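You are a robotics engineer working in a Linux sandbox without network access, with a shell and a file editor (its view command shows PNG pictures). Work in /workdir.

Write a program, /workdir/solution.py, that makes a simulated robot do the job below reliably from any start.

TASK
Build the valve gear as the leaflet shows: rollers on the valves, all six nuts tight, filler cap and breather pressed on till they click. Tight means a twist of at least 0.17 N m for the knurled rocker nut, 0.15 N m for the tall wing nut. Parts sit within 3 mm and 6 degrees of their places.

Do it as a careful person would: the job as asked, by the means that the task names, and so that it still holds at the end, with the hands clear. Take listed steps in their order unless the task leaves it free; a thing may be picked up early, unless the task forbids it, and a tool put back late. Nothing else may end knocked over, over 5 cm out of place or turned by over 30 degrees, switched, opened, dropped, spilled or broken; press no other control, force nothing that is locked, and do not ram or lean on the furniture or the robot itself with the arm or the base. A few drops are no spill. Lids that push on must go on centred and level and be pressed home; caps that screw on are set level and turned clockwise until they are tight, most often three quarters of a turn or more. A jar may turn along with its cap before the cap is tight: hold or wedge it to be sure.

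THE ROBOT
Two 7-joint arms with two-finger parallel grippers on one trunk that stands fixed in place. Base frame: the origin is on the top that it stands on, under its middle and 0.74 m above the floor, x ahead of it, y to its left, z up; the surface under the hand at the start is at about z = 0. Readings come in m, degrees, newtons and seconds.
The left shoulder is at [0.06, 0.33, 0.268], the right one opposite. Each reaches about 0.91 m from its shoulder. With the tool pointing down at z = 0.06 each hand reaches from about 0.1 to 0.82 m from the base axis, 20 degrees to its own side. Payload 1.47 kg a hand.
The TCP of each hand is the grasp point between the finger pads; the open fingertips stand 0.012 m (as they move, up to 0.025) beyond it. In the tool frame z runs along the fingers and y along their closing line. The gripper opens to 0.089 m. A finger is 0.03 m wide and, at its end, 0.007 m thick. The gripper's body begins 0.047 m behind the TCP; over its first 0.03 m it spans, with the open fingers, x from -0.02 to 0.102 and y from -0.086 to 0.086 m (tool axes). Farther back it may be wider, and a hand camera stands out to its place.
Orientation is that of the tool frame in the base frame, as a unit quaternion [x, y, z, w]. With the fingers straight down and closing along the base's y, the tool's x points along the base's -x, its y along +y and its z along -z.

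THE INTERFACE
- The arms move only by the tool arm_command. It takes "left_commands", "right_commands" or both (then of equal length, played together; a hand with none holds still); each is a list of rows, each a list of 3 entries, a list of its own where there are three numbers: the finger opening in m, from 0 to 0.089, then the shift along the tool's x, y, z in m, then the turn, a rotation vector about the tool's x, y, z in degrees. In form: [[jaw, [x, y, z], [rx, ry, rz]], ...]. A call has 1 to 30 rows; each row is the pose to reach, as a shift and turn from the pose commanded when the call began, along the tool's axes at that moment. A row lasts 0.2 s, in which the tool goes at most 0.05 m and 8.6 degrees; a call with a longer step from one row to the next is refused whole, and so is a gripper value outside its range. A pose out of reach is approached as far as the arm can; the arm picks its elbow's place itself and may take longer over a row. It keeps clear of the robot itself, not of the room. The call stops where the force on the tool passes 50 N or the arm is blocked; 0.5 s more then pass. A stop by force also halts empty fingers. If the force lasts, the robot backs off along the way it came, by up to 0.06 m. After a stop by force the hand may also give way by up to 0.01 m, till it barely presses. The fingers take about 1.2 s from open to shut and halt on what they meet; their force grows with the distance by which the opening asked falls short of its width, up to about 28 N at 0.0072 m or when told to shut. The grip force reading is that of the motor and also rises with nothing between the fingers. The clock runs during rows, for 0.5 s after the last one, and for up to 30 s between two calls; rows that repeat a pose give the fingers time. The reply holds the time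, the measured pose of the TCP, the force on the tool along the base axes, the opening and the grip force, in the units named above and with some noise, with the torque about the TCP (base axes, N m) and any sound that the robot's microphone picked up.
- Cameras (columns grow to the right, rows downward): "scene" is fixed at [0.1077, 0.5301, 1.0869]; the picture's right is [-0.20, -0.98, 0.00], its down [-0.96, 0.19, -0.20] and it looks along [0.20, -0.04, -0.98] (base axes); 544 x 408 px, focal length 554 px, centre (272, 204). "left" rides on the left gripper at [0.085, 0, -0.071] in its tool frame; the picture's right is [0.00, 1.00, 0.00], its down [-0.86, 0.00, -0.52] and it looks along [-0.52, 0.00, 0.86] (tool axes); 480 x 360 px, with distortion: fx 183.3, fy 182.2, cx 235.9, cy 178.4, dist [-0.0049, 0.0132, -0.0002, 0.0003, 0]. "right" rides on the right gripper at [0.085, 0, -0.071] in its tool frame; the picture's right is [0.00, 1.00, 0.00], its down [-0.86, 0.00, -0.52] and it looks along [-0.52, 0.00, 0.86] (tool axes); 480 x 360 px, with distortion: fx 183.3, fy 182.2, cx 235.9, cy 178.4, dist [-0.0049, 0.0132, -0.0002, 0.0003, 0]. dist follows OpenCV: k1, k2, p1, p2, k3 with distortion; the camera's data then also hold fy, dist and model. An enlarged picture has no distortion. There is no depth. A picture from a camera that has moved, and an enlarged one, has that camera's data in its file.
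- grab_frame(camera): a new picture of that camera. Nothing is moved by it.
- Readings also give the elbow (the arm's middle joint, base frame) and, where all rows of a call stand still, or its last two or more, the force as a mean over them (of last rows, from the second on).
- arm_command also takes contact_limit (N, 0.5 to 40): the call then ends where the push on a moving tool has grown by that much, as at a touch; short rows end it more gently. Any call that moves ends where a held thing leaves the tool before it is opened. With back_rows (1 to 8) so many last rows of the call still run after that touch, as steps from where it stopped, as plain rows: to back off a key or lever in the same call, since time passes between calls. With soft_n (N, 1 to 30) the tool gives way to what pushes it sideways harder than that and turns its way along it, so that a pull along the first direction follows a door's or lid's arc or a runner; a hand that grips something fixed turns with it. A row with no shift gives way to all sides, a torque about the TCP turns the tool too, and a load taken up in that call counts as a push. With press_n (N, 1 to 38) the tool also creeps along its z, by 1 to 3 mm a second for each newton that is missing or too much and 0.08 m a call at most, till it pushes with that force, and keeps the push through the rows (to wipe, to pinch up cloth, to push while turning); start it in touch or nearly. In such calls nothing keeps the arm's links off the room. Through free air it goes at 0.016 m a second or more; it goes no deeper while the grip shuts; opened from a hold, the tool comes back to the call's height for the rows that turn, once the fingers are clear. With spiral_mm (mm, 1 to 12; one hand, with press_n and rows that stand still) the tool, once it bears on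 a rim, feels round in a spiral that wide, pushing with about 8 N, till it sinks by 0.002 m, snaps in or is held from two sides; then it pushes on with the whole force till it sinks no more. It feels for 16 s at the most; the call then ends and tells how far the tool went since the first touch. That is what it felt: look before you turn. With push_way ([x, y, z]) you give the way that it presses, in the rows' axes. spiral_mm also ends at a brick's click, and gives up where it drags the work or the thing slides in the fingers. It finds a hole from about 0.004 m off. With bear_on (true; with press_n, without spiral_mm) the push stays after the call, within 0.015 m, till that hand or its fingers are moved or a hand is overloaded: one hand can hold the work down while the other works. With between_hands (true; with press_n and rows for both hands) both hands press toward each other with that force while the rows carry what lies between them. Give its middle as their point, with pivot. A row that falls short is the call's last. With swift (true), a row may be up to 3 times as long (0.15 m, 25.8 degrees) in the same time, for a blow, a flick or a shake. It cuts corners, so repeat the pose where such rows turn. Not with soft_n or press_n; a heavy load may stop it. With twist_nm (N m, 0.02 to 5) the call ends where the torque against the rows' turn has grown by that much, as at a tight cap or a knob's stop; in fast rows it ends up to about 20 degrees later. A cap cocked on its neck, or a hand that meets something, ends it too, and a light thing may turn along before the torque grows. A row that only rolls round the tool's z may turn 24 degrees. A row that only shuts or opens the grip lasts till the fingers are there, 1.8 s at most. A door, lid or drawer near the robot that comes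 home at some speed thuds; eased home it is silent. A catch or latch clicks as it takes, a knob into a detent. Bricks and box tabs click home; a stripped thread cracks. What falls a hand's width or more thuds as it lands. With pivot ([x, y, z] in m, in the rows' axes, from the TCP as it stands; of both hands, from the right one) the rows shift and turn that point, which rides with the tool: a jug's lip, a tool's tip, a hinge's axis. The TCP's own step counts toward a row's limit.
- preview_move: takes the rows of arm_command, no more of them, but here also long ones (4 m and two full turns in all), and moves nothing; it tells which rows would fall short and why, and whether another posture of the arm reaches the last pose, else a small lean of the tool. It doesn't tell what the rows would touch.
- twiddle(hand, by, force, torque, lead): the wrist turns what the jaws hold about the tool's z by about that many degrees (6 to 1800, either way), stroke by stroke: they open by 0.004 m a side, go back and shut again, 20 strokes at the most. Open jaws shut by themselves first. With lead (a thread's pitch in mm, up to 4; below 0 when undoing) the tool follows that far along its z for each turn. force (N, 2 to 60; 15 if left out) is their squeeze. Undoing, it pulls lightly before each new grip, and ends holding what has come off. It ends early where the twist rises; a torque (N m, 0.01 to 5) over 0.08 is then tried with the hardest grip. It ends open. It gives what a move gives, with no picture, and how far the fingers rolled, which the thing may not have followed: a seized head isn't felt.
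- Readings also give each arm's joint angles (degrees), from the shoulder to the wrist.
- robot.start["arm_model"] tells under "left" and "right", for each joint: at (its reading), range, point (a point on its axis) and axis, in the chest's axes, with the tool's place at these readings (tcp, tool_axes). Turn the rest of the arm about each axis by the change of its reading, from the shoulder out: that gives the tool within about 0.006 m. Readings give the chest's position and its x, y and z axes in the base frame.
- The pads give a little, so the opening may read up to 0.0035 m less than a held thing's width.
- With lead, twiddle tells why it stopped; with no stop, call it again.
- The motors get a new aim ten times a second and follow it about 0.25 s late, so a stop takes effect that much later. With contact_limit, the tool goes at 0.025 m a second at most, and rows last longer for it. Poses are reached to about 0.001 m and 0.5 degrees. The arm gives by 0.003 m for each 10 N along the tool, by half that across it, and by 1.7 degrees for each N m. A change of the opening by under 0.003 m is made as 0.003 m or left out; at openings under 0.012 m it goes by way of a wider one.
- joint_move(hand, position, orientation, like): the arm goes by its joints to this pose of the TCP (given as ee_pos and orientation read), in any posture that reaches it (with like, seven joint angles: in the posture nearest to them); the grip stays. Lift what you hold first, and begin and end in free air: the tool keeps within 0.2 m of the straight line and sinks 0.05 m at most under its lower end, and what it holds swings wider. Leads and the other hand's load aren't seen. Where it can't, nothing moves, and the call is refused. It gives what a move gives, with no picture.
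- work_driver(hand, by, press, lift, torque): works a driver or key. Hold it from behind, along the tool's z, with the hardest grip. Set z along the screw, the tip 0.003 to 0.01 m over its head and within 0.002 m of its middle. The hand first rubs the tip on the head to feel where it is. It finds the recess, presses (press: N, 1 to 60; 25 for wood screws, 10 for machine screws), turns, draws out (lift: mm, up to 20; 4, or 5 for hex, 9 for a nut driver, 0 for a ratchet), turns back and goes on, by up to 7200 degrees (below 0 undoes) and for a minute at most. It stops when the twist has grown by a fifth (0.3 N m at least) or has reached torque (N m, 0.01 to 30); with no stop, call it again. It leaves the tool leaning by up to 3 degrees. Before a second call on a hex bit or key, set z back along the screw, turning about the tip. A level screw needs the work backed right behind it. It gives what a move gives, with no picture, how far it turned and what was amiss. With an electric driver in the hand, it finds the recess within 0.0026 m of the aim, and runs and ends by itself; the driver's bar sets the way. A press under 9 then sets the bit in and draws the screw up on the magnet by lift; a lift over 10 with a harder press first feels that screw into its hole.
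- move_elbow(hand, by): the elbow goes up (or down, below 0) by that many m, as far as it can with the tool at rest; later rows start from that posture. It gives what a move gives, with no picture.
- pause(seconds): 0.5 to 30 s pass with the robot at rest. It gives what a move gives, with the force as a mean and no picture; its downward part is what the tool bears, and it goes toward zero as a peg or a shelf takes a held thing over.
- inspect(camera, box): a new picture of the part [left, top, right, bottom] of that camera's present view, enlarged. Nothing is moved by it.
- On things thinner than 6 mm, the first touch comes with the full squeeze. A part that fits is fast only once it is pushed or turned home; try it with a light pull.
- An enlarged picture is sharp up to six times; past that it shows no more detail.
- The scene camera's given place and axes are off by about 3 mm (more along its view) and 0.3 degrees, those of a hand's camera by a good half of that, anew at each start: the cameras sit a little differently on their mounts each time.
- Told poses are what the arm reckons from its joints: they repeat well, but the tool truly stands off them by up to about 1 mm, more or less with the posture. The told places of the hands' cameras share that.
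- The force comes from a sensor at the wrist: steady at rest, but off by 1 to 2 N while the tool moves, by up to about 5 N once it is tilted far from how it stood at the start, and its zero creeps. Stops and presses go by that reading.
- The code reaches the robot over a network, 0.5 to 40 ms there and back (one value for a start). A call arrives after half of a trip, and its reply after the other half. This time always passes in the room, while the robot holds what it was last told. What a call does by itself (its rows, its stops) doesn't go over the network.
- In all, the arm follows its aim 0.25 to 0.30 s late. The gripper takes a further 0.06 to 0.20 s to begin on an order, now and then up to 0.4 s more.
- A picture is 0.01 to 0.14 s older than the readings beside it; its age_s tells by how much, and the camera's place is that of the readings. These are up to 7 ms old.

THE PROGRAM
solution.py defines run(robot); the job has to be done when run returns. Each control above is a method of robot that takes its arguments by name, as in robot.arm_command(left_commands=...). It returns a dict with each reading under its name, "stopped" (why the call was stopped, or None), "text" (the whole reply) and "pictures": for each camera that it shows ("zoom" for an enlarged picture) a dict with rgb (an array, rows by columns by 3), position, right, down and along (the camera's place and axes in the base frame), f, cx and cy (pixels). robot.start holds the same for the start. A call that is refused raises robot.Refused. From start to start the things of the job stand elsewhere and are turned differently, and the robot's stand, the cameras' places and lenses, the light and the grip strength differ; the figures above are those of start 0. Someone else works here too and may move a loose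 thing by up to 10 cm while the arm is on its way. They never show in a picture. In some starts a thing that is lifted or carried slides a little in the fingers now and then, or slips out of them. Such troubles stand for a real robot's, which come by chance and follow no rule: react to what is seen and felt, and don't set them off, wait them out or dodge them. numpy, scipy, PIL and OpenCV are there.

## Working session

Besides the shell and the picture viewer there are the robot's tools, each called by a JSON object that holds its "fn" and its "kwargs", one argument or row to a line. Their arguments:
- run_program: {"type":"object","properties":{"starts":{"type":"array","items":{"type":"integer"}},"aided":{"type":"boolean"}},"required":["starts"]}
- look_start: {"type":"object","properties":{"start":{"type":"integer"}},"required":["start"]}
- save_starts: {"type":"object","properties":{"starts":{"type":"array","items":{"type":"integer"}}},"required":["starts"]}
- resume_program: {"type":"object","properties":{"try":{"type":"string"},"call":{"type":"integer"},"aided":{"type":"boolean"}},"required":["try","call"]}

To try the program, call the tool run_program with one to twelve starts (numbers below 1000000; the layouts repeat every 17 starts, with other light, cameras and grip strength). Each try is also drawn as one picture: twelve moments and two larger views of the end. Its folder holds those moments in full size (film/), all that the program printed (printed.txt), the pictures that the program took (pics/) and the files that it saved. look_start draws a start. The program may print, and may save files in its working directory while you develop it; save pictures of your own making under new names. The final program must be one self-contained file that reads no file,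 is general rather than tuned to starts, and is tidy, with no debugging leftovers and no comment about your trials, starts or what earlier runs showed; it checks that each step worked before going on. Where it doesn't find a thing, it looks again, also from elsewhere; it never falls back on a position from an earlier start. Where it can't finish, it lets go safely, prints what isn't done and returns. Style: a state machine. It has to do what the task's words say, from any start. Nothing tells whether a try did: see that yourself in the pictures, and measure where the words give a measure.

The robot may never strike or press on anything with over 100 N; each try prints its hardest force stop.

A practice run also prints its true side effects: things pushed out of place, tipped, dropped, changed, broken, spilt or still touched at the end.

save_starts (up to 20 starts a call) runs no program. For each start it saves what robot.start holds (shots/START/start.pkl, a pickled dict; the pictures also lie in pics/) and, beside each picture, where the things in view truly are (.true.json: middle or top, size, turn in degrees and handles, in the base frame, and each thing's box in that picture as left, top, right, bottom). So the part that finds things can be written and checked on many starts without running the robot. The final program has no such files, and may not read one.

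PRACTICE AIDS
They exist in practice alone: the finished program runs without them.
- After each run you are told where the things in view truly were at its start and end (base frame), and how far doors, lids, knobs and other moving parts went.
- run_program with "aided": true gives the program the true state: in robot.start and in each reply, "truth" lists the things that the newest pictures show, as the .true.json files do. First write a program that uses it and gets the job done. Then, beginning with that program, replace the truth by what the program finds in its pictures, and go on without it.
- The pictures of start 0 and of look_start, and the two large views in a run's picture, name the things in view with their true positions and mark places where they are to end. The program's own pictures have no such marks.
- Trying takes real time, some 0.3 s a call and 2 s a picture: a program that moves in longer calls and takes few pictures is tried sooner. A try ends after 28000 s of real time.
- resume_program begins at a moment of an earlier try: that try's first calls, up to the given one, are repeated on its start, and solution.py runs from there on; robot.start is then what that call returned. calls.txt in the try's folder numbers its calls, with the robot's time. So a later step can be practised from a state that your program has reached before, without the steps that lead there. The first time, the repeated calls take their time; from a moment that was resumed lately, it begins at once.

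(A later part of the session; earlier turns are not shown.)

```bash
cd /workdir && cat dev/src/50_arm.py dev/src/55_moves.py
```

```text
# ---------------------------------------------------------------- the arm's postures

class Trouble(Exception):
    """A step did not work; the state machine decides what to do about it."""


TOOL_SPHERES = np.array([(0, 0, 5, 25), (0, 30, -25, 25), (0, -30, -25, 25), (5, 30, -70, 35), (5, -30, -70, 35),
                         (-35, 0, -105, 30), (85, 0, -75, 25), (0, 0, -130, 45), (0, 0, -190, 42),
                         (0, 0, -250, 45)]) * MM


def effort(posture, others):
    """What it takes to go from a posture to each of the others; flipping the wrist over takes more."""
    return np.linalg.norm(others - posture, axis=1) / 500 + (others[:, 5] * posture[5] < 0) * (1.0 if posture[5] > 0 else 0.2)


class Chain:
    """One arm's joints. Postures are rows of seven angles."""

    def __init__(self, start, side):
        model = start["arm_model"][side]
        chest = pose(start["chest position"], np.array(start["chest axes"]).T)
        self.at, (self.low, self.high) = np.array(model["at"]), np.array(model["range"]).T
        self.points, self.axes = carry(chest, model["point"]), unit(np.array(model["axis"]) @ chest[:3, :3].T)
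        self.tool = chest @ pose(model["tcp"], Rotation.from_matrix(np.array(model["tool_axes"]).T).as_matrix())
        self.foot = self.points[0] * (1, 1, 0)

    def frames(self, q):
        """The tool's poses, and a point on each joint's axis and that axis."""
        T, points, axes = np.tile(np.eye(4), (len(q), 1, 1)), [], []
        for point, axis, turned in zip(self.points, self.axes, np.radians(q - self.at).T):
            points.append(T[:, :3, :3] @ point + T[:, :3, 3])
            axes.append(T[:, :3, :3] @ axis)
            K = np.cross(np.eye(3), axis)
            step = np.tile(np.eye(4), (len(q), 1, 1))
            step[:, :3, :3] += np.multiply.outer(np.sin(turned), K) + np.multiply.outer(1 - np.cos(turned), K @ K)
            step[:, :3, 3] = point - step[:, :3, :3] @ point
            T = T @ step
        return T @ self.tool, np.stack(points, 1), np.stack(axes, 1)

    def solve(self, targets, seeds, rounds=30):
        """Postures that reach the targets, found from the seeds by least steps, and which of them do."""
        q = np.clip(seeds, self.low + 1, self.high - 1)
        targets, error = np.broadcast_to(targets, (len(q), 4, 4)), np.ones((len(q), 6))
        for _ in range(rounds):
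            i = np.nonzero(np.abs(error).max(1) > 1e-4)[0]
            if not len(i):
                break
            T, points, axes = self.frames(q[i])
            turned = Rotation.from_matrix(targets[i, :3, :3] @ T[:, :3, :3].transpose(0, 2, 1)).as_rotvec()
            error[i] = np.hstack([targets[i, :3, 3] - T[:, :3, 3], 0.25 * turned])
            J = np.concatenate([np.cross(axes, T[:, None, :3, 3] - points), 0.25 * axes], 2)
            for _ in range(2):
                square = J.transpose(0, 2, 1) @ J + 2e-5 * np.eye(6)
                step = np.degrees(J @ np.linalg.solve(square, error[i, :, None]))[..., 0]
                at_end = ((q[i] >= self.high - 1) & (step > 0)) | ((q[i] <= self.low + 1) & (step < 0))
                J = J * ~at_end[..., None]
            step *= np.minimum(1, 25 / (np.abs(step).max(1, keepdims=True) + 1e-9))
            q[i] = np.clip(q[i] + step, self.low + 1, self.high - 1)
        return q, np.abs(error).max(1) < 5e-4

    def seeds(self, target):
        """Postures to start from: the elbow swung to either side, the wrist plain or flipped."""
        dx, dy, _ = carry(target, (0, 0, -0.25)) - self.foot
        way, heading = self.axes[0, 2], np.degrees(np.arctan2(dy, dx))
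        q = np.array([(way * heading + swing, -25, -swing, 130, roll, bend, 0) for swing in (0, -35, 35, -70, 70)
                      for roll, bend in ((0, 70), (-160, -65), (160, -65))], float)
        T, _, axes = self.frames(q)
        own_x, own_z = T[:, :3, 0], axes[:, 6]
        q[:, 6] = np.degrees(np.arctan2(np.cross(own_x, target[:3, 0])[:, None] @ own_z[..., None],
                                        (own_x @ target[:3, 0])[:, None, None]))[:, 0, 0]
        return q

    def room(self, q):
        """The least gap between the hand or forearm and the arm's own foot, upper arm, the post and the bench."""
        T, points, _ = self.frames(q)
        shoulder, elbow, wrist = points[:, 1], points[:, 3], points[:, 5]
        balls = np.concatenate([TOOL_SPHERES[:, :3] @ T[:, :3, :3].transpose(0, 2, 1) + T[:, None, :3, 3],
                                wrist[:, None], (0.7 * wrist + 0.3 * elbow)[:, None]], 1)
        radii = np.append(TOOL_SPHERES[:, 3], (0.055, 0.05))
        gaps = [(balls[..., 2] - radii)[:, -4:].min(1)]
        foot, post = np.tile(self.foot, (len(q), 1)), np.zeros((len(q), 3))
        for a, b, radius, upto in ((foot, shoulder, 0.052, None), (shoulder, shoulder, 0.08, None),
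                                   (shoulder, elbow, 0.06, -1), (post, post + 0.5 * Z, 0.06, None)):
            line, v = (b - a)[:, None], balls - a[:, None]
            t = np.clip((v * line).sum(2) / ((line ** 2).sum(2) + 1e-9), 0, 1)
            gaps.append((np.linalg.norm(v - t[..., None] * line, axis=2) - radii - radius)[:, :upto].min(1))
        return np.min(gaps, 0)

    def strain(self, q):
        """How awkward each posture is: 0 is easy, above 3 is barely usable."""
        slack = np.minimum(q - self.low, self.high - q)
        return ((np.maximum(0, 1 - slack / 18) ** 2).sum(1) * 1.5 + np.maximum(0, 1 - self.room(q) / 0.035) ** 2 * 2
                + np.maximum(0, 1 - np.abs(q[:, 5]) / 20) + np.maximum(0, 1 - q[:, 3] / 45) ** 2 * 3
                + (q[:, 2] / 120) ** 2 + 0.5 * (q[:, 5] < 0))

    def postures(self, paths, near):
        """For each path (a few tool poses), the posture at its first pose from which all are easiest, and its strain."""
        paths = np.array(paths)
        seeds = np.array([np.vstack([self.seeds(path[0]), near]) for path in paths])
        count, q, first, strain = seeds.shape[1], seeds.reshape(-1, 7), None, 0
        for targets in paths.transpose(1, 0, 2, 3):
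            q, reached = self.solve(np.repeat(targets, count, 0), q)
            first = q if first is None else first
            strain = np.maximum(strain, np.where(reached, self.strain(q), np.inf))
        best = (strain + effort(near, first)).reshape(-1, count).argmin(1) + count * np.arange(len(paths))
        return first[best], strain[best]

    def ways(self, first, last):
        """Yields ways from posture to posture that keep off the robot: straight, or with the arm more stretched.
        A way is a list of legs; to flip over, the wrist first rolls and then bends."""
        least = min(0.01, *self.room(np.array([first, last]))) - 0.005
        wave, ends = np.sin(np.linspace(0, np.pi, 25))[:, None], [first, last]
        if first[5] * last[5] < 0:
            ends.insert(1, np.where(np.arange(7) == 5, 30, min(ends, key=lambda q: q[5])))
        for shoulder, elbow in ((0, 0), (-15, -20), (10, -25), (-25, -45), (20, -50)):
            legs = [np.linspace(a, b, 25) + wave * (0, shoulder, 0, elbow, 0, 0, 0) * (a[5] * b[5] > 0)
                    for a, b in zip(ends, ends[1:])]
            way = np.vstack(legs)
            if ((way > self.low) & (way < self.high)).all() and self.room(way).min() > least:
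                yield legs


# ---------------------------------------------------------------- moving and looking

def between(start, end, fraction):
    turned = spin(fraction * spin_of(end @ inverse(start)))
    return pose(start[:3, 3] + fraction * (end[:3, 3] - start[:3, 3]), turned @ start[:3, :3])


def line(start, end, step=0.04, degrees=7.5):
    """Tool poses from start to end, a row apart, with a gentle start and stop."""
    count = int(np.ceil(max(span(end[:3, 3], start[:3, 3]) / step, span(spin_of(end @ inverse(start))) / degrees, 1)))
    return [between(start, end, f) for f in (np.append(np.arange(count) + 0.5, count) / count if count > 1 else [1.0])]


def raised(T, height):
    return shift(z=max(0.0, height - T[2, 3])) @ T


def swung(a, b):
    """The least rotation that takes direction a to direction b."""
    axis = np.cross(a, b)
    return pose(axes=spin(unit(axis if span(axis) > 1e-9 else np.cross(a, (0.3, 0.5, 0.8))) * angle(a, b)))


def stops_on(poses, at):
    """Where to stop next on a way through poses, the best first: as far on as the way is fairly straight."""
    gone = np.cumsum([0] + [span(a[:3, 3], b[:3, 3]) for a, b in zip(poses, poses[1:])])
    return sorted(range(len(poses) - 1, at, -2), key=lambda i: abs(gone[i] - gone[at] - 0.3))


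class Arm:
    """One arm with its gripper and camera."""

    def __init__(self, robot, side, bench):
        self.robot, self.side, self.bench = robot, side, bench
        self.chain, self.mount = Chain(robot.start, side), pose()
        self.lens = robot.start["pictures"][side]
        self.load = self.hold = self.held_width = None  # the part in the fingers, its pose in the tool frame, its width
        self.sounds = ""
        self.read(robot.start)
        self.aim, self.opening = self.T, min(self.width, WIDEST)  # what was last commanded

    def read(self, reply):
        side = self.side
        self.T = pose(reply[side + "_ee_pos"], Rotation.from_quat(reply[side + "_orientation"]).as_matrix())
        self.q = np.array(reply[side + "_joint angles"])
        self.width, self.force = reply[side + "_width"], np.array(reply[side + "_wrist_force"])
        self.reply, self.torque = reply, np.array(reply[side + "_torque"])
        self.sounds += str(reply.get("heard") or "")
        if self.load:
            self.load.T = self.T @ self.hold

    def call(self, control, aim=None, **arguments):
        """Calls a control that moves the arm, and keeps track of the commanded pose, which rows start from."""
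        try:
            self.read(getattr(self.robot, control)(**arguments))
        except self.robot.Refused as refusal:
            raise Trouble(f"{control} was refused: {refusal}") from refusal
        followed = aim is not None and not self.reply["stopped"] and self.off(aim) < 0.003
        self.aim = between(aim, self.T, 0.25) if followed else self.T
        return self.reply

    def rows(self, rows, **options):
        """Plays rows of (opening, shift, turn) given in the tool's present axes."""
        opening, step, turned = rows[-1]
        commands = [[float(jaw), [float(v) for v in a], [float(v) for v in b]] for jaw, a, b in rows]
        self.call("arm_command", self.aim @ pose(step, spin(turned)), **{self.side + "_commands": commands}, **options)
        self.opening = opening
        trace(self, rows, options)  #DBG
        return self.reply

    def follow(self, poses, opening=None, **options):
        opening = self.opening if opening is None else opening
        while True:
            count = 1
            while count < min(30, len(poses)) and span(spin_of(inverse(self.aim) @ poses[count])) < 165:
                count += 1
            steps, poses = [inverse(self.aim) @ T for T in poses[:count]], poses[count:]
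            reply = self.rows([(opening, step[:3, 3], spin_of(step)) for step in steps], **options)
            if reply["stopped"] or not poses:
                return reply

    def off(self, T):
        """How far the tool is from T, a degree counting as 2 mm."""
        return max(span(self.T[:3, 3], T[:3, 3]), 2 * MM * span(spin_of(inverse(self.T) @ T)))

    def arrive(self, T):
        if self.reply["stopped"] or self.off(T) > 0.02:
            raise Trouble(f"the arm fell short by {self.off(T):.3f} m: {self.reply['stopped']}")

    def go(self, T, opening=None, step=0.04):
        self.follow(line(self.aim, T, step) + [T], opening)
        self.arrive(T)

    def feel(self, T, limit, step=0.002):
        """Goes slowly towards T and tells whether a touch stopped it."""
        return bool(self.follow(line(self.aim, T, step, 2) + [T], contact_limit=limit)["stopped"])

    def reaches(self, T):
        """Whether the robot itself finds a posture for T that keeps clear of its own body."""
        step = inverse(self.aim) @ T
        text = self.robot.preview_move(**{self.side + "_commands": [[0.04, step[:3, 3].tolist(), spin_of(step).tolist()]]})["text"]
        if "short by" in text: say('  preview', show(T), text[:400].replace('\n', ' | '))  #DBG
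        return "short by" not in text or ("another posture" in text and "no clear" not in text)

    def jaw(self, opening):
        return self.rows([(opening, (0, 0, 0), (0, 0, 0))] * 2)

    def push(self, force, **options):
        """Stands still and presses straight down."""
        return self.rows([(self.opening, (0, 0, 0), (0, 0, 0))] * 5, press_n=force, push_way=(-self.T[2, :3]).tolist(),
                         **options)

    def body(self, opening=None):
        """The gripper and its load in the tool frame."""
        solids = gripper(round(max(self.width, opening or 0) / MM))
        return solids + self.load.shape.solids.at(self.hold) if self.load else solids

    def is_clear(self, poses, body, obstacles):
        """Whether the hand keeps off all things on this way; over its two ends it may pass closer."""
        ends = [(T[:2, 3], min(obstacles.gap(body.at(T)) - MM, 0.005)) for T in (poses[0], poses[-1])]
        return all(obstacles.gap(body.at(T)) >= min([0.015] + [gap + 0.15 * span(T[:2, 3], at) for at, gap in ends])
                   for T in poses[1:-1])

    def strain_along(self, poses):
        """The worst strain on the way if the joints follow these poses by least steps, and the last posture."""
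        way = [self.q]
        for T in poses:
            q, reached = self.chain.solve(T, way[-1][None], 6)
            if not reached[0]:
                return np.inf, self.q
            way.append(q[0])
        return self.chain.strain(np.array(way[1:])).max(), way[-1]

    def travel(self, T, then=(), opening=None):
        """Goes through free air to T, in a posture from which the poses in then can be reached as well."""
        body, obstacles = self.body(opening), self.bench.obstacles(self.load)
        strain = self.chain.postures([[T, *then]], self.q)[1][0]
        if strain > HARD:
            raise Trouble("no posture reaches there")
        allowed, start = max(strain, self.chain.strain(self.q[None])[0]) + 0.5, self.aim
        for height in (0, 0.1, 0.16, 0.22):
            corners = [start, raised(start, height), raised(T, height), T]
            legs = [(a, b) for a, b in zip(corners, corners[1:]) if not np.allclose(a, b)]
            way = [start] + [step for a, b in legs for step in line(a, b)]
            if len(way) < 26 and self.is_clear([start] + [s for a, b in legs for s in line(a, b, 0.015)], body, obstacles):
                worst, q = self.strain_along(way + [s for a, b in zip((T, *then), then) for s in line(a, b)])
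                if worst <= allowed and self.chain.strain(q[None])[0] <= strain + 0.5:
                    self.follow(way[1:] + [T], opening)
                    return self.arrive(T)
        self.swing(T, then, opening, body, obstacles)

    def swing(self, T, then, opening, body, obstacles):
        """Travels by the joints, well above the work, where straight moves would wind the arm up."""
        ways = []
        for height, back in itertools.product((0.2, 0.27, 0.36), (0.0, 0.06)):
            begin, end = (raised(P @ shift(z=-back * (P[2, 3] < height)), height) for P in (self.aim, T))
            rise, first = self.strain_along(line(self.aim, begin))
            (last,), (strain,) = self.chain.postures([[end, T, *then]], first)
            if max(rise, strain) == np.inf:
                continue
            for legs in self.chain.ways(first, last):
                poses = list(self.chain.frames(np.vstack(legs))[0])
                if self.is_clear(line(self.aim, begin) + poses + line(end, T), body, obstacles):
                    ways.append((max(rise, strain) + 0.2 * len(ways), begin, legs))
                    break
            if ways and ways[-1][0] < 1.5:
                break
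        if not ways:
            raise Trouble("no clear way leads there")
        _, begin, legs = min(ways, key=lambda way: way[0])
        say('  swing', show(self.T), np.round(self.q), '->', show(T), np.round(legs[-1][-1]), len(legs))  #DBG
        if self.off(begin) > 0.01:
            self.follow(line(self.aim, begin))
        for joints in legs:
            self.follow_joints(joints)
        self.go(T, opening)

    def follow_joints(self, joints):
        """Goes through a row of postures, with stops that keep the tool to their way; by rows where that is refused."""
        poses, at = self.chain.frames(joints)[0], 0
        while at < len(joints) - 1:
            stop = next((i for i in stops_on(poses, at)[:5] if self.joint_move(poses[i], joints[i])), None)
            if stop is None:
                stop = min(at + 3, len(joints) - 1)
                self.go(poses[stop])
            at = stop

    def joint_move(self, T, posture):
        """Goes by the joints to T; false if the robot refuses."""
        try:
            self.call("joint_move", hand=self.side, position=T[:3, 3].tolist(), like=posture.tolist(),
                      orientation=Rotation.from_matrix(T[:3, :3]).as_quat().tolist())
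        except Trouble as trouble:
            open('trace.txt', 'a').write(f'refused {np.round(posture)} {show(T)} {trouble}\n')  #DBG
            return False
        trace(self, [], f'joint_move {np.round(posture)}')  #DBG
        self.arrive(T)
        return True

    def picture(self, points=None, margin=0.0):
        """A picture from where the camera is, enlarged to hold the points with a margin round them."""
        if points is None:
            reply = self.robot.grab_frame(camera=self.side)
        else:
            whole = Picture(self.lens, self.T, self.width, self.mount)
            whole.T = self.T @ CAMERA
            pixels = np.clip(whole.project(points), 0, whole.size)
            half = (pixels.max(0) - pixels.min(0)) / 2 + margin * whole.scale(np.mean(points, 0))
            half = np.array([4, 3]) * int(np.clip(np.ceil(max(half / (4, 3))), 10, whole.size[1] // 6))
            middle = np.clip(np.round((pixels.max(0) + pixels.min(0)) / 2), half, whole.size - half)
            box = [int(v) for v in (*(middle - half), *(middle + half))]
            reply = self.robot.inspect(camera=self.side, box=box)
        data = reply["pictures"][self.side if points is None else "zoom"]
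        picture = Picture(data, self.T, self.width, self.mount)
        note_picture(self, picture, reply)  #DBG
        return picture

    def look(self, points, distance, margin, unlike=(), yaw=None, opening=None, at=None):
        """Takes the camera to where it sees the points from above, but unlike earlier pictures, and takes one."""
        middle, solids = points.mean(0), self.bench.solids(at)
        sights = [-Z] + [spin(Z * a) @ spin(Y * lean) @ -Z for lean in (18, 36) for a in range(0, 360, 45)]
        views = []
        for sight in sights:
            eye = middle - distance * sight
            cost = abs(angle(sight, -Z) - 18 * isinstance(at, Part)) / 50 + 4 * solids.hide(points, eye).mean() + sum(
                2.5 * max(0.0, 1 - angle(sight, middle - p.eye) / 33) for p in unlike)
            for heading in (yaw_of(self.T) if yaw is None else yaw) + np.arange(0, 360, 45):
                R = swung(-Z, sight) @ tool_down(heading, 12)
                T = pose(eye - carry(R, CAMERA[:3, 3])) @ R
                turned = span(spin_of(T @ inverse(self.T))) if yaw is None else 2 * abs(wrap(heading - yaw))
                views.append((cost + turned / 200 + angle(T[:3, 2], -Z) / 100, T))
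        views = sorted(views, key=lambda view: view[0])[:70]
        postures, strains = self.chain.postures([[T] for _, T in views], self.q)
        body, obstacles, tries = self.body(opening), self.bench.obstacles(self.load), 0
        for i in np.argsort([cost for cost, _ in views] + 0.7 * strains + effort(self.q, postures)):
            if strains[i] < 2.5 and tries < 4 and obstacles.gap(body.at(views[i][1])) > 0.018:
                try:
                    self.travel(views[i][1], opening=opening)
                    return self.picture(points, margin)
                except Trouble as trouble:
                    say('view failed', trouble)  #DBG
                    tries += 1
        raise Trouble("the camera cannot be brought there")


HARD = 4.0
```

```bash
cd /workdir && cat dev/src/70_job.py
```

```text
# ---------------------------------------------------------------- the job

class State(Enum):
    GET_READY = auto()
    SEARCH = auto()
    IDENTIFY = auto()
    CHOOSE = auto()
    MEASURE = auto()
    PLAN = auto()
    PICK = auto()
    LAY_DOWN = auto()
    FIT = auto()
    FASTEN = auto()
    CHECK = auto()
    RECOVER = auto()
    FINISH = auto()


def corners(shape, T):
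    low, high = shape.cloud.min(0), shape.cloud.max(0)
    return carry(T, list(itertools.product(*zip(low, high))))


class Job:
    """The state machine: each state is a method that does its step, checks it and names the next state."""

    def __init__(self, robot):
        self.bench = Bench([Chain(robot.start, side).foot for side in ("left", "right")])
        self.arm, self.idle_arm = Arm(robot, "left", self.bench), Arm(robot, "right", self.bench)
        self.steps = [(kind, seat) for kind in LEAFLET_ORDER for seat in kind.seats]
        self.part = self.stance = self.lost_at = None
        self.to_seat, self.surveys, self.searches, self.setbacks = True, [], 0, 0

    @property
    def kind(self):
        return self.steps[0][0]

    @property
    def seat(self):
        return self.bench.station @ self.steps[0][1]

    def run(self, state=State.GET_READY):
        while state:
            say(f"{self.arm.reply['t']:.0f} cpu{_time.process_time():.0f} {state.name} {len(self.steps)} {self.part.kind.name if self.part else ''}")  #DBG
            checkpoint(self, state)  #DBG
            try:
                state = getattr(self, state.name.lower())()
            except Trouble as trouble:
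                say('TROUBLE', state.name, trouble)  #DBG
                self.setbacks += 1
                state = None if state is State.FINISH else State.RECOVER if self.setbacks < 14 else State.FINISH
        if self.steps:
            left = Counter(kind.name for kind, _ in self.steps)
            print("Not done:", ", ".join(f"{name} ({count})" for name, count in left.items()))

    # -- finding the station and the parts

    def get_ready(self):
        arm, bench = self.arm, self.bench
        self.idle_arm.travel(shift(0.25, -0.6, 0.36) @ tool_down(150))
        for x, y in ((0.36, 0.3), (0.36, 0.05), (0.36, 0.52), (0.44, 0.2)):
            arm.travel(shift(x, y, 0.42) @ tool_down(180, 20))
            wide = arm.picture()
            bench.station = find_station(wide)
            if bench.station is not None:
                break
        else:
            raise Trouble("the head is not in sight")
        bench.parts = [Part(kind, bench.station @ home) for kind in LEAFLET_ORDER for home in kind.homes]
        self.spot(wide, [COVERS, GASKETS])
        views = []
        for yaw in (180, 90, 0, 270):
            views.append(arm.look(corners(HEAD, bench.station), 0.27, 0.0, views[-1:], yaw, at=HEAD))
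        bench.station, arm.mount = calibrate(views, bench.station)
        say('calibrated', show(bench.station), (arm.mount[:3, 3] / MM).round(1))  #DBG
        for part, home in zip(bench.parts, (home for kind in LEAFLET_ORDER for home in kind.homes)):
            part.T = bench.station @ home
        return State.SEARCH

    def search(self):
        """Looks the bench over, each time from other places; after the first time, only till nothing is missing."""
        arm, bench, earlier = self.arm, self.bench, list(self.surveys)
        grid = carry(bench.station, box_of_shifts((320, 400, 0), 20) + 0.012 * Z)
        grid = grid[bench.covers(grid) & (grid[:, 0] > -0.02) & (HEAD.solids.at(bench.station).distance(grid) > 0)]
        close = np.linalg.norm(grid[:, None] - grid, axis=2) < 0.13
        urge = np.ones(len(grid))
        if self.lost_at is not None:
            urge += 20 * np.exp(-0.5 * (np.linalg.norm(grid - self.lost_at, axis=1) / 0.07) ** 2)
        self.searches += 1
        while (close @ urge).max() > 2.5 and (not earlier or bench.missing()):
            i = np.argmax((close @ urge) * (1 - 0.5 * np.linalg.norm(grid - arm.T[:3, 3], axis=1)))
            targets = grid[close[i] & (urge > 0)]
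            urge[close[i]] = np.maximum(0, urge[close[i]] - 0.35)
            try:
                picture = arm.look(np.vstack([targets, grid[i]]), 0.33, 0.06, earlier[-12:], opening=0.03)
            except Trouble:
                urge[close[i]] = 0
                continue
            self.surveys.append(picture)
            self.spot(picture, self.sought())
            seen = np.ones(len(grid), bool)
            for offset in (0.03 * X, -0.03 * X, 0.03 * Y, -0.03 * Y):
                seen &= picture.inside(picture.project(grid + offset)) & ~picture.hand.hide(grid + offset, picture.eye)
            fixed = bench.solids(*bench.loose())
            urge[seen & ~fixed.hide(grid + 0.015 * Z, picture.eye)] = 0
        self.lost_at = None
        return State.IDENTIFY

    def sought(self):
        """The kinds that an unknown thing may be."""
        return [kind for kind in LEAFLET_ORDER if kind in self.bench.missing() or kind.is_small and not kind.homes]

    def spot(self, picture, kinds):
        """Notes the parts that a picture just taken shows, enlarging each small thing to tell what it is."""
        bench, tried, more = self.bench, [], True
        while more:
            more = False
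            for pixel, length, choice in list(sightings(picture, bench, kinds)):
                point = picture.on_level(pixel, 0.01)
                if (not choice or not bench.covers(point[None])[0]
                        or any(span(pixel, at) < 4 and set(choice) <= set(others) for at, others in tried)):
                    continue
                tried.append((pixel, choice))
                view = self.arm.picture(point[None], length / 2 * MM + 0.02) if choice[0].is_small else picture
                part = recognised([view], choice, point, length, bench, bench.solids(*bench.unsure()))
                more |= bench.note(part) and part.is_sure

    def identify(self):
        """While a part is missing, takes a close look at the things that may be it."""
        bench = self.bench
        say('known:', *(f'{p.kind.name[-5:]} {(p.centre / MM).round().astype(int).tolist()} {p.clarity:.2f};' for p in bench.loose() if not p.kind.homes))  #DBG
        doubtful = [part for part in bench.loose() if not part.measured and not part.kind.homes
                    and (not part.is_sure or bench.surplus(part.kind) > 0 or self.searches > 2)]
        if bench.missing() and doubtful:
            self.examine(min(doubtful, key=lambda part: abs(part.clarity - 1) - 0.3 * (part.kind in bench.missing())))
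            return State.IDENTIFY
        bench.parts = [part for part in bench.parts if part.is_sure]
        if bench.missing() and self.searches < 2:
            return State.SEARCH
        if not bench.loose(self.kind):
            raise Trouble(f"no {self.kind.name} is in sight")
        self.searches = 0
        return State.CHOOSE

    def choose(self):
        if not self.steps:
            return State.FINISH
        parts = self.bench.loose(self.kind)
        if not parts:
            return State.SEARCH
        self.part = min(parts, key=lambda part: part.setbacks - part.measured - part.clarity)
        self.to_seat = True
        return State.MEASURE

    def measure(self):
        """Finds the exact pose of the chosen part, and of the parts beside it."""
        kind = self.part.kind
        for part in [self.part] + self.bench.neighbours(self.part, 0.03):
            if not part.measured and (part is self.part or not part.kind.homes):
                self.examine(part)
            if self.part not in self.bench.loose(kind):
                return State.CHOOSE
        return State.PLAN

    def examine(self, part):
        """Fits a part to close pictures from several sides. It may turn out to be another kind, or not to be there."""
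        arm, bench, kind, shape = self.arm, self.bench, part.kind, part.shape
        others, pictures = bench.solids(part, *bench.unsure()), []

        def look():
            pictures.append(arm.look(corners(part.shape, part.T), 0.17 + 1.2 * shape.reach,
                                     0.015 if part.is_sure else 0.03, pictures, at=part, opening=0.04))

        look()
        look()
        if kind.homes and tilt_of(part.T) < 20:
            fit = Fit.of(pictures, shape, part.T, stiffness((1, 1, 0.7, 0.2, 0.2, 10)), others)
        else:
            fit = full_fit(pictures, kind, part.centre, bench, others)
        say('  examined', kind.name, [p.name for p in pictures], fit, 'from', show(part.T))  #DBG
        found = Part(kind, tidied(kind, fit.T), fit.clarity(kind))
        if found.clarity < 1.2 and kind.is_small and not kind.homes:
            other = recognised(pictures, [k for k in self.sought() if k.is_small], part.centre, 50, bench, others)
            found = max(found, other, key=lambda guess: guess.clarity)
        bench.parts.remove(part)
        if not found.is_sure or any(span(found.centre, other.centre) < 0.01 for other in bench.loose() if other.is_sure):
            self.lost_at = part.centre if part.is_sure else self.lost_at
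            bench.mirages.append(part.centre)
            return
        bench.parts.append(part)
        part.kind, part.T, part.clarity, part.measured = found.kind, found.T, found.clarity, True
        if tilt_of(part.T) > 2:
            look()
            fit = polished(pictures, part.shape, [part.T], bench, others)
            part.T = tidied(part.kind, fit.T)
            say('  third view', pictures[-1].name, fit)  #DBG

    # -- taking a part

    def plan(self):
        """Chooses a grasp: straight to the seat if one serves, else by way of a free spot, else a neighbour first."""
        arm, bench, part = self.arm, self.bench, self.part
        beside = [other for other in bench.neighbours(part, 0.03) if other.measured]
        on_top = [other for other in beside if lies_on(other, part)]
        if not on_top:
            obstacles = bench.obstacles(part)
            self.stance = plan_fitting(arm, part, self.seat, obstacles) if self.to_seat else None
            if not self.stance:
                self.to_seat, self.stance = False, plan_moving(arm, part, obstacles)
            if self.stance:
                say('  plan', 'seat' if self.to_seat else 'move', show(self.stance.T), 'pitch', self.stance.grasp.pitch, 'open', self.stance.opening, round(self.stance.cost, 1))  #DBG
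                return State.PICK
        part.setbacks += 1
        if not beside or part.setbacks > 3:
            raise Trouble(f"no grasp reaches the {part.kind.name}")
        self.part, self.to_seat = (on_top or beside)[0], False
        return State.MEASURE

    def pick(self):
        arm, bench, part, grasp = self.arm, self.bench, self.part, self.stance.grasp
        part.failed_grasps.append(self.stance.T)
        arm.travel(self.stance.T @ shift(z=-BACK_OFF), [self.stance.T], self.stance.opening)
        picture, others = arm.picture(corners(part.shape, part.T), 0.015), bench.solids(part)
        start = slide([picture], part.shape, part.T, box_of_shifts((2, 2, 0), 1), 0.8, others)
        fit = Fit.of([picture], part.shape, start, stiffness((1.5, 1.5, 0.3, 0.1, 0.1, 1.5)), others, prior=part.T)
        say('  pre-grasp', picture.name, fit, ((fit.T[:3, 3] - part.T[:3, 3]) / MM).round(1))  #DBG
        part.measured = False
        if fit.edges < part.kind.plain - 0.1:
            part.failed_grasps.pop()
            raise Trouble(f"the {part.kind.name} is no longer where it was")
        part.T = fit.T
        tool = part.T @ grasp.G
        arm.go(tool @ shift(z=-0.025))
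        arm.feel(tool, 5, 0.003)
        if arm.off(tool) > 0.003:
            raise Trouble(f"the fingers were stopped {arm.off(tool):.3f} m short of the {part.kind.name}")
        arm.jaw(0.0)
        say('  gripped', arm.width, arm.force, ((arm.T[:3, 3] - tool[:3, 3]) / MM).round(1))  #DBG
        if not grasp.width - 0.005 < arm.width < grasp.width + 0.003:
            raise Trouble(f"the fingers did not close on the {part.kind.name}")
        hold = inverse(arm.T) @ part.T
        hold[1, 3] = inverse(grasp.G)[1, 3]
        arm.load, arm.hold, arm.held_width = part, hold, grasp.width
        part.failed_grasps.pop()
        if arm.feel(shift(z=0.03) @ arm.aim, 12, 0.004):
            raise Trouble(f"the {part.kind.name} did not come up")
        arm.go(shift(z=0.025) @ arm.aim)
        self.measure_hold()
        return State.FIT if self.to_seat else State.LAY_DOWN

    def measure_hold(self, margin=0.015):
        """Finds how the part sits in the fingers, which it may have slid in; gives the picture."""
        arm, part = self.arm, self.arm.load
        shape, others = part.shape, self.bench.solids(part)
        if arm.width < arm.held_width - 0.0055:
            raise Trouble(f"the {part.kind.name} has slipped")
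        picture = arm.picture(corners(shape, part.T), margin)
        fit = Fit.of([picture], shape, part.T, stiffness((0.6, 0.2, 0.3, 0.2, 0.2, 0.5), arm.T), others)
        poses = [about_centre(shape, part.T, arm.T[:3, 1] * a) for a in (0, -6, 6, -14, 14, -25, 25, -40, 40)]
        poses = best_shifts([picture], shape, poses, box_of_shifts((12, 0, 12), 1.5, arm.T), 1.2, others, 2)
        slid = best_of(Fit.of([picture], shape, T, stiffness((4, 0.4, 4, 1, 8, 2), arm.T), others) for T in poses)
        say('  true', true_of(picture, part))  #DBG
        say('  hold', picture.name, *(f'{f} {((inverse(arm.T) @ f.T - arm.hold)[:3, 3] / MM).round(1)} {spin_of(inverse(arm.T) @ f.T @ inverse(arm.hold)).round(1)}' for f in (fit, slid)))  #DBG
        fit = slid if slid.edges > fit.edges + 0.25 and slid.merit > fit.merit else fit
        if fit.edges < part.kind.plain - 0.2:
            raise Trouble(f"the {part.kind.name} does not show in the fingers")
        arm.hold, part.T = inverse(arm.T) @ fit.T, fit.T
        return picture

    def let_go(self, opening, rise=0.05):
        self.arm.load = None
        self.arm.jaw(opening)
        self.arm.go(shift(z=rise) @ self.arm.aim, step=0.015)

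    def lay_down(self):
        """Lays the part on a free spot: upright if the hold allows, else on its side, else as it hangs."""
        arm, part, G = self.arm, self.arm.load, inverse(self.arm.hold)
        spots, obstacles = free_spots(self.bench, part, part.centre), self.bench.obstacles(part)
        for rests in ([UPRIGHT], [ON_SIDE, OTHER_SIDE], [OVERTURNED], [tool_down(0) @ pose(axes=arm.hold[:3, :3])]):
            found = at_rest(arm, part, G, arm.held_width, rests, spots, obstacles)
            if found:
                break
        else:
            raise Trouble(f"there is no place to lay the {part.kind.name}")
        arm.travel(shift(z=0.04) @ found.T, [found.T])
        arm.feel(shift(z=-0.002) @ found.T, 3, 0.003)
        say('  laid', show(part.T), arm.force)  #DBG
        part.failed_grasps = []
        self.let_go(found.opening)
        self.setbacks += 0.5
        return State.CHOOSE

    # -- fitting a part

    def fit(self):
        """Lines the part up over its seat by sight and lowers it until it bears."""
        arm, bench, part, kind = self.arm, self.bench, self.part, self.kind
        self.stance = at_seat(arm, kind, self.seat, inverse(arm.hold), arm.held_width, bench.obstacles(part))
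        if not self.stance:
            return State.LAY_DOWN
        path = seat_path(kind, self.stance.T)
        arm.travel(path[0], path[1:])
        seat, arm.sounds = self.seat, ""
        for attempt in range(4):
            seat = self.line_up(seat)
            target = shift(z=kind.fall or -0.002) @ seat @ inverse(arm.hold)
            arm.feel(target, 6)
            height = part.T[2, 3] - seat[2, 3]
            say(f'  lowered {attempt} to {height / MM:.1f}', arm.force, arm.reply['left_torque'], arm.reply['stopped'])  #DBG
            wanted = kind.entry - 0.002 if kind.fastening else kind.fall + 0.002
            if height > wanted and not kind.fall:
                arm.push(8, spiral_mm=3)
                height = part.T[2, 3] - seat[2, 3]
                say(f'  spiral to {height / MM:.1f}', arm.reply['stopped'], arm.force)  #DBG
            if height < wanted:
                return State.FASTEN
            arm.go(shift(z=kind.entry + 0.006 - height) @ arm.aim, step=0.01)
        raise Trouble(f"the {kind.name} does not go home")

    def line_up(self, seat):
        """Brings the part just above its seat, measuring both in one picture; gives the seat as seen from there."""
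        arm, bench, part, kind = self.arm, self.bench, self.part, self.kind
        over = shift(z=kind.entry + 0.005)
        for _ in range(4):
            seat = nearest_likeness(kind, seat, part.T)
            tool = over @ seat @ inverse(arm.hold)
            arm.go(pose((*tool[:2, 3], max(tool[2, 3], arm.T[2, 3])), tool[:3, :3]), step=0.02)
            if arm.off(tool) > 0.003 and arm.feel(tool, 4, 0.004):
                arm.go(shift(z=0.01) @ arm.aim)
            picture = self.measure_hold(0.04)
            head = Fit.of([picture], HEAD, bench.station, stiffness((1.5, 1.5, 0.5, 0.15, 0.15, 0.2)), bench.solids(HEAD))
            seat = nearest_likeness(kind, head.T @ self.steps[0][1], part.T)
            error = np.abs(corners(part.shape, over @ seat) - corners(part.shape, part.T))[:, :2].max()
            say('  head', head, ((head.T - bench.station)[:3, 3] / MM).round(1), f'error {error / MM:.1f}')  #DBG
            if error < 0.003:
                arm.go(over @ seat @ inverse(arm.hold))
                return seat
        raise Trouble(f"the {kind.name} cannot be lined up")

    def fasten(self):
        if self.kind.fastening:
            getattr(self, self.kind.fastening)()
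        else:
            self.let_go(self.stance.opening)
        return State.CHECK

    def twiddle(self):
        """Runs a knurled nut down its stud till it is tight."""
        arm, part, tight = self.arm, self.part, False
        arm.load = None
        for _ in range(6):
            reply = arm.call("twiddle", hand=arm.side, by=1800, lead=NUT_PITCH / MM, torque=self.kind.torque + 0.05)
            say('  twiddle', show(arm.T), f'{((arm.T @ arm.hold)[2, 3] - self.seat[2, 3]) / MM:.1f}', reply.get('fingers rolled'), reply['stopped'], arm.sounds)  #DBG
            tight = "torque asked for" in (reply["stopped"] or "")
            if tight:
                break
        part.T = self.seat
        self.let_go(max(self.stance.opening, arm.width))
        if not tight:
            raise Trouble(f"the {part.kind.name} does not get tight")

    def strokes(self):
        """Screws a wing nut down by half turns, taking the fingers off and back in between, till it is tight."""
        arm, part, axis, tight = self.arm, self.part, self.arm.aim, False
        arm.load = None
        for _ in range(30):
            gone = wrap(spin_of(inverse(axis) @ arm.aim)[2] - 90) + 90
            if gone > 150:
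                axis, gone = shift(z=-WING_PITCH / 2) @ axis, gone - 180
                arm.jaw(0.02)
                arm.rows([(0.02, (0, 0, -0.02), (0, 0, -19.9 * k)) for k in range(10)])
                arm.go(axis @ turn(Z, gone))
                arm.jaw(0.0)
            if arm.width < 0.003:
                break
            turns = np.linspace(0, min(180 - gone, 179.5), 10)[1:]
            reply = arm.rows([(0.0, (0, 0, WING_PITCH * a / 360), (0, 0, a)) for a in turns], twist_nm=0.1)
            say('  stroke', show(arm.T), f'{((arm.T @ arm.hold)[2, 3] - self.seat[2, 3]) / MM:.1f}', arm.force, arm.torque, (reply['stopped'] or '')[:60])  #DBG
            tight = bool(reply["stopped"]) and self.nip_up()
            if tight:
                break
        part.T = pose(self.seat[:3, 3], (arm.T @ arm.hold)[:3, :3])
        self.let_go(0.02)
        if not tight:
            raise Trouble(f"the {part.kind.name} does not get tight")

    def nip_up(self):
        """Turns on in small steps; tells whether the twist at rest has passed that of a tight nut."""
        arm = self.arm
        for _ in range(10):
            arm.rows([(0.0, (0, 0, 0), (0, 0, min(k, 3))) for k in range(1, 7)])
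            twist = arm.torque[2] + np.cross(arm.T[:3, 3] - self.seat[:3, 3], arm.force)[2]
            say('   nip', show(arm.T), arm.force, arm.torque, f'{twist:.3f}', arm.reply['stopped'], arm.sounds)  #DBG
            if arm.torque[2] > self.kind.torque + 0.06:
                return True
        return False

    def press(self):
        """Presses the part on till it clicks: gently in the fingers, then harder with their shut tips."""
        arm, part = self.arm, self.part
        arm.push(15)
        say('  press', f'{(part.T[2, 3] - self.seat[2, 3]) / MM:.1f}', arm.force, arm.sounds)  #DBG
        part.T = pose((*part.T[:2, 3], self.seat[2, 3]), part.T[:3, :3])
        self.let_go(self.stance.opening, 0.04)
        if "snap" in arm.sounds:
            return
        tips = pose(carry(part.T, (0, 0, part.shape.cloud[:, 2].max() + fingertip(0.0))), arm.aim[:3, :3])
        arm.jaw(0.0)
        arm.go(shift(z=0.012) @ tips)
        arm.feel(shift(z=-0.004) @ tips, 4)
        for force in (22, 29, 36):
            if "snap" not in arm.sounds:
                arm.push(force)
                say('  thumb', force, f'{(arm.T[2, 3] - tips[2, 3]) / MM:.1f}', arm.force, arm.sounds)  #DBG
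        arm.go(shift(z=0.04) @ arm.aim, step=0.015)
        if "snap" not in arm.sounds:
            raise Trouble(f"the {part.kind.name} does not click")

    def check(self):
        """Looks whether the part, now let go, sits in its place; if that is not plain, also from other sides."""
        arm, part, kind = self.arm, self.part, self.kind
        seat, others = nearest_likeness(kind, self.seat, part.T), self.bench.solids(part)
        if kind is WING_NUTS:
            seat = seat @ turn(Z, yaw_of(part.T) - yaw_of(seat))
        part.T, pictures = seat, [arm.picture(corners(part.shape, seat), 0.02)]
        while True:
            slack = (1.5, 1.5, 1, 1, 1, 4) if len(pictures) == 1 else (3, 3, 3, 3, 3, 6)
            fit = Fit.of(pictures, part.shape, seat, stiffness(slack), others)
            off, askew = span(carry(fit.T, part.shape.centre), part.centre), angle(fit.T[:3, 2], seat[:3, 2])
            askew = askew if kind.is_round else span(spin_of(fit.T @ inverse(seat)))
            say('  check', [p.name for p in pictures], fit, ((fit.T - seat)[:3, 3] / MM).round(1), f'{askew:.1f}', true_of(pictures[-1], part))  #DBG
            if fit.edges > kind.plain - 0.05 and off < 0.003 and askew < 6:
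                break
            if len(pictures) == 3:
                raise Trouble(f"the {kind.name} does not sit in its place")
            pictures.append(arm.look(corners(part.shape, seat), 0.17 + part.shape.reach, 0.015, pictures, at=part))
        part.fitted, self.part, self.setbacks = True, None, 0
        self.steps.pop(0)
        return State.CHOOSE

    # -- when a step has failed

    def recover(self):
        """Goes on with the part if it is still in the fingers; else takes the hand away and looks for the part."""
        arm, bench, part = self.arm, self.bench, self.arm.load
        if bench.station is None:
            return State.GET_READY
        if part:
            arm.jaw(0.0)
            say('  holding', arm.width, arm.sounds, show(arm.T))  #DBG
        if part and arm.width > 0.002:
            part.setbacks += 1
            if arm.T[2, 3] < 0.2 and arm.feel(shift(z=0.04) @ arm.aim, 12, 0.004):
                self.let_go(min(arm.width + 0.008, WIDEST))
                return State.CHOOSE
            is_sound = arm.width > arm.held_width - 0.0055
            return State.FIT if is_sound and self.to_seat and part.setbacks % 3 else State.LAY_DOWN
        if arm.T[2, 3] < 0.2:
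            if not part and arm.opening < 0.001 < arm.width:
                arm.jaw(min(arm.width + 0.008, WIDEST))
            arm.load = None
            arm.feel(arm.aim @ shift(z=-0.04), 10, 0.005)
        if part:
            arm.load, self.lost_at = None, part.centre * (1, 1, 0)
            bench.parts.remove(part)
            return State.SEARCH
        if self.part:
            self.part.setbacks += 0.5
        return State.CHOOSE

    def finish(self):
        """Puts down whatever is still in the fingers and takes the hand clear of the work."""
        arm = self.arm
        if arm.load:
            try:
                self.lay_down()
            except Trouble:
                arm.feel(shift(z=-arm.aim[2, 3]) @ arm.aim, 4, 0.005)
                self.let_go(min(arm.width + 0.012, WIDEST))
        arm.go(raised(arm.aim, 0.25))
        return None


def run(robot):
    Job(robot).run()
```

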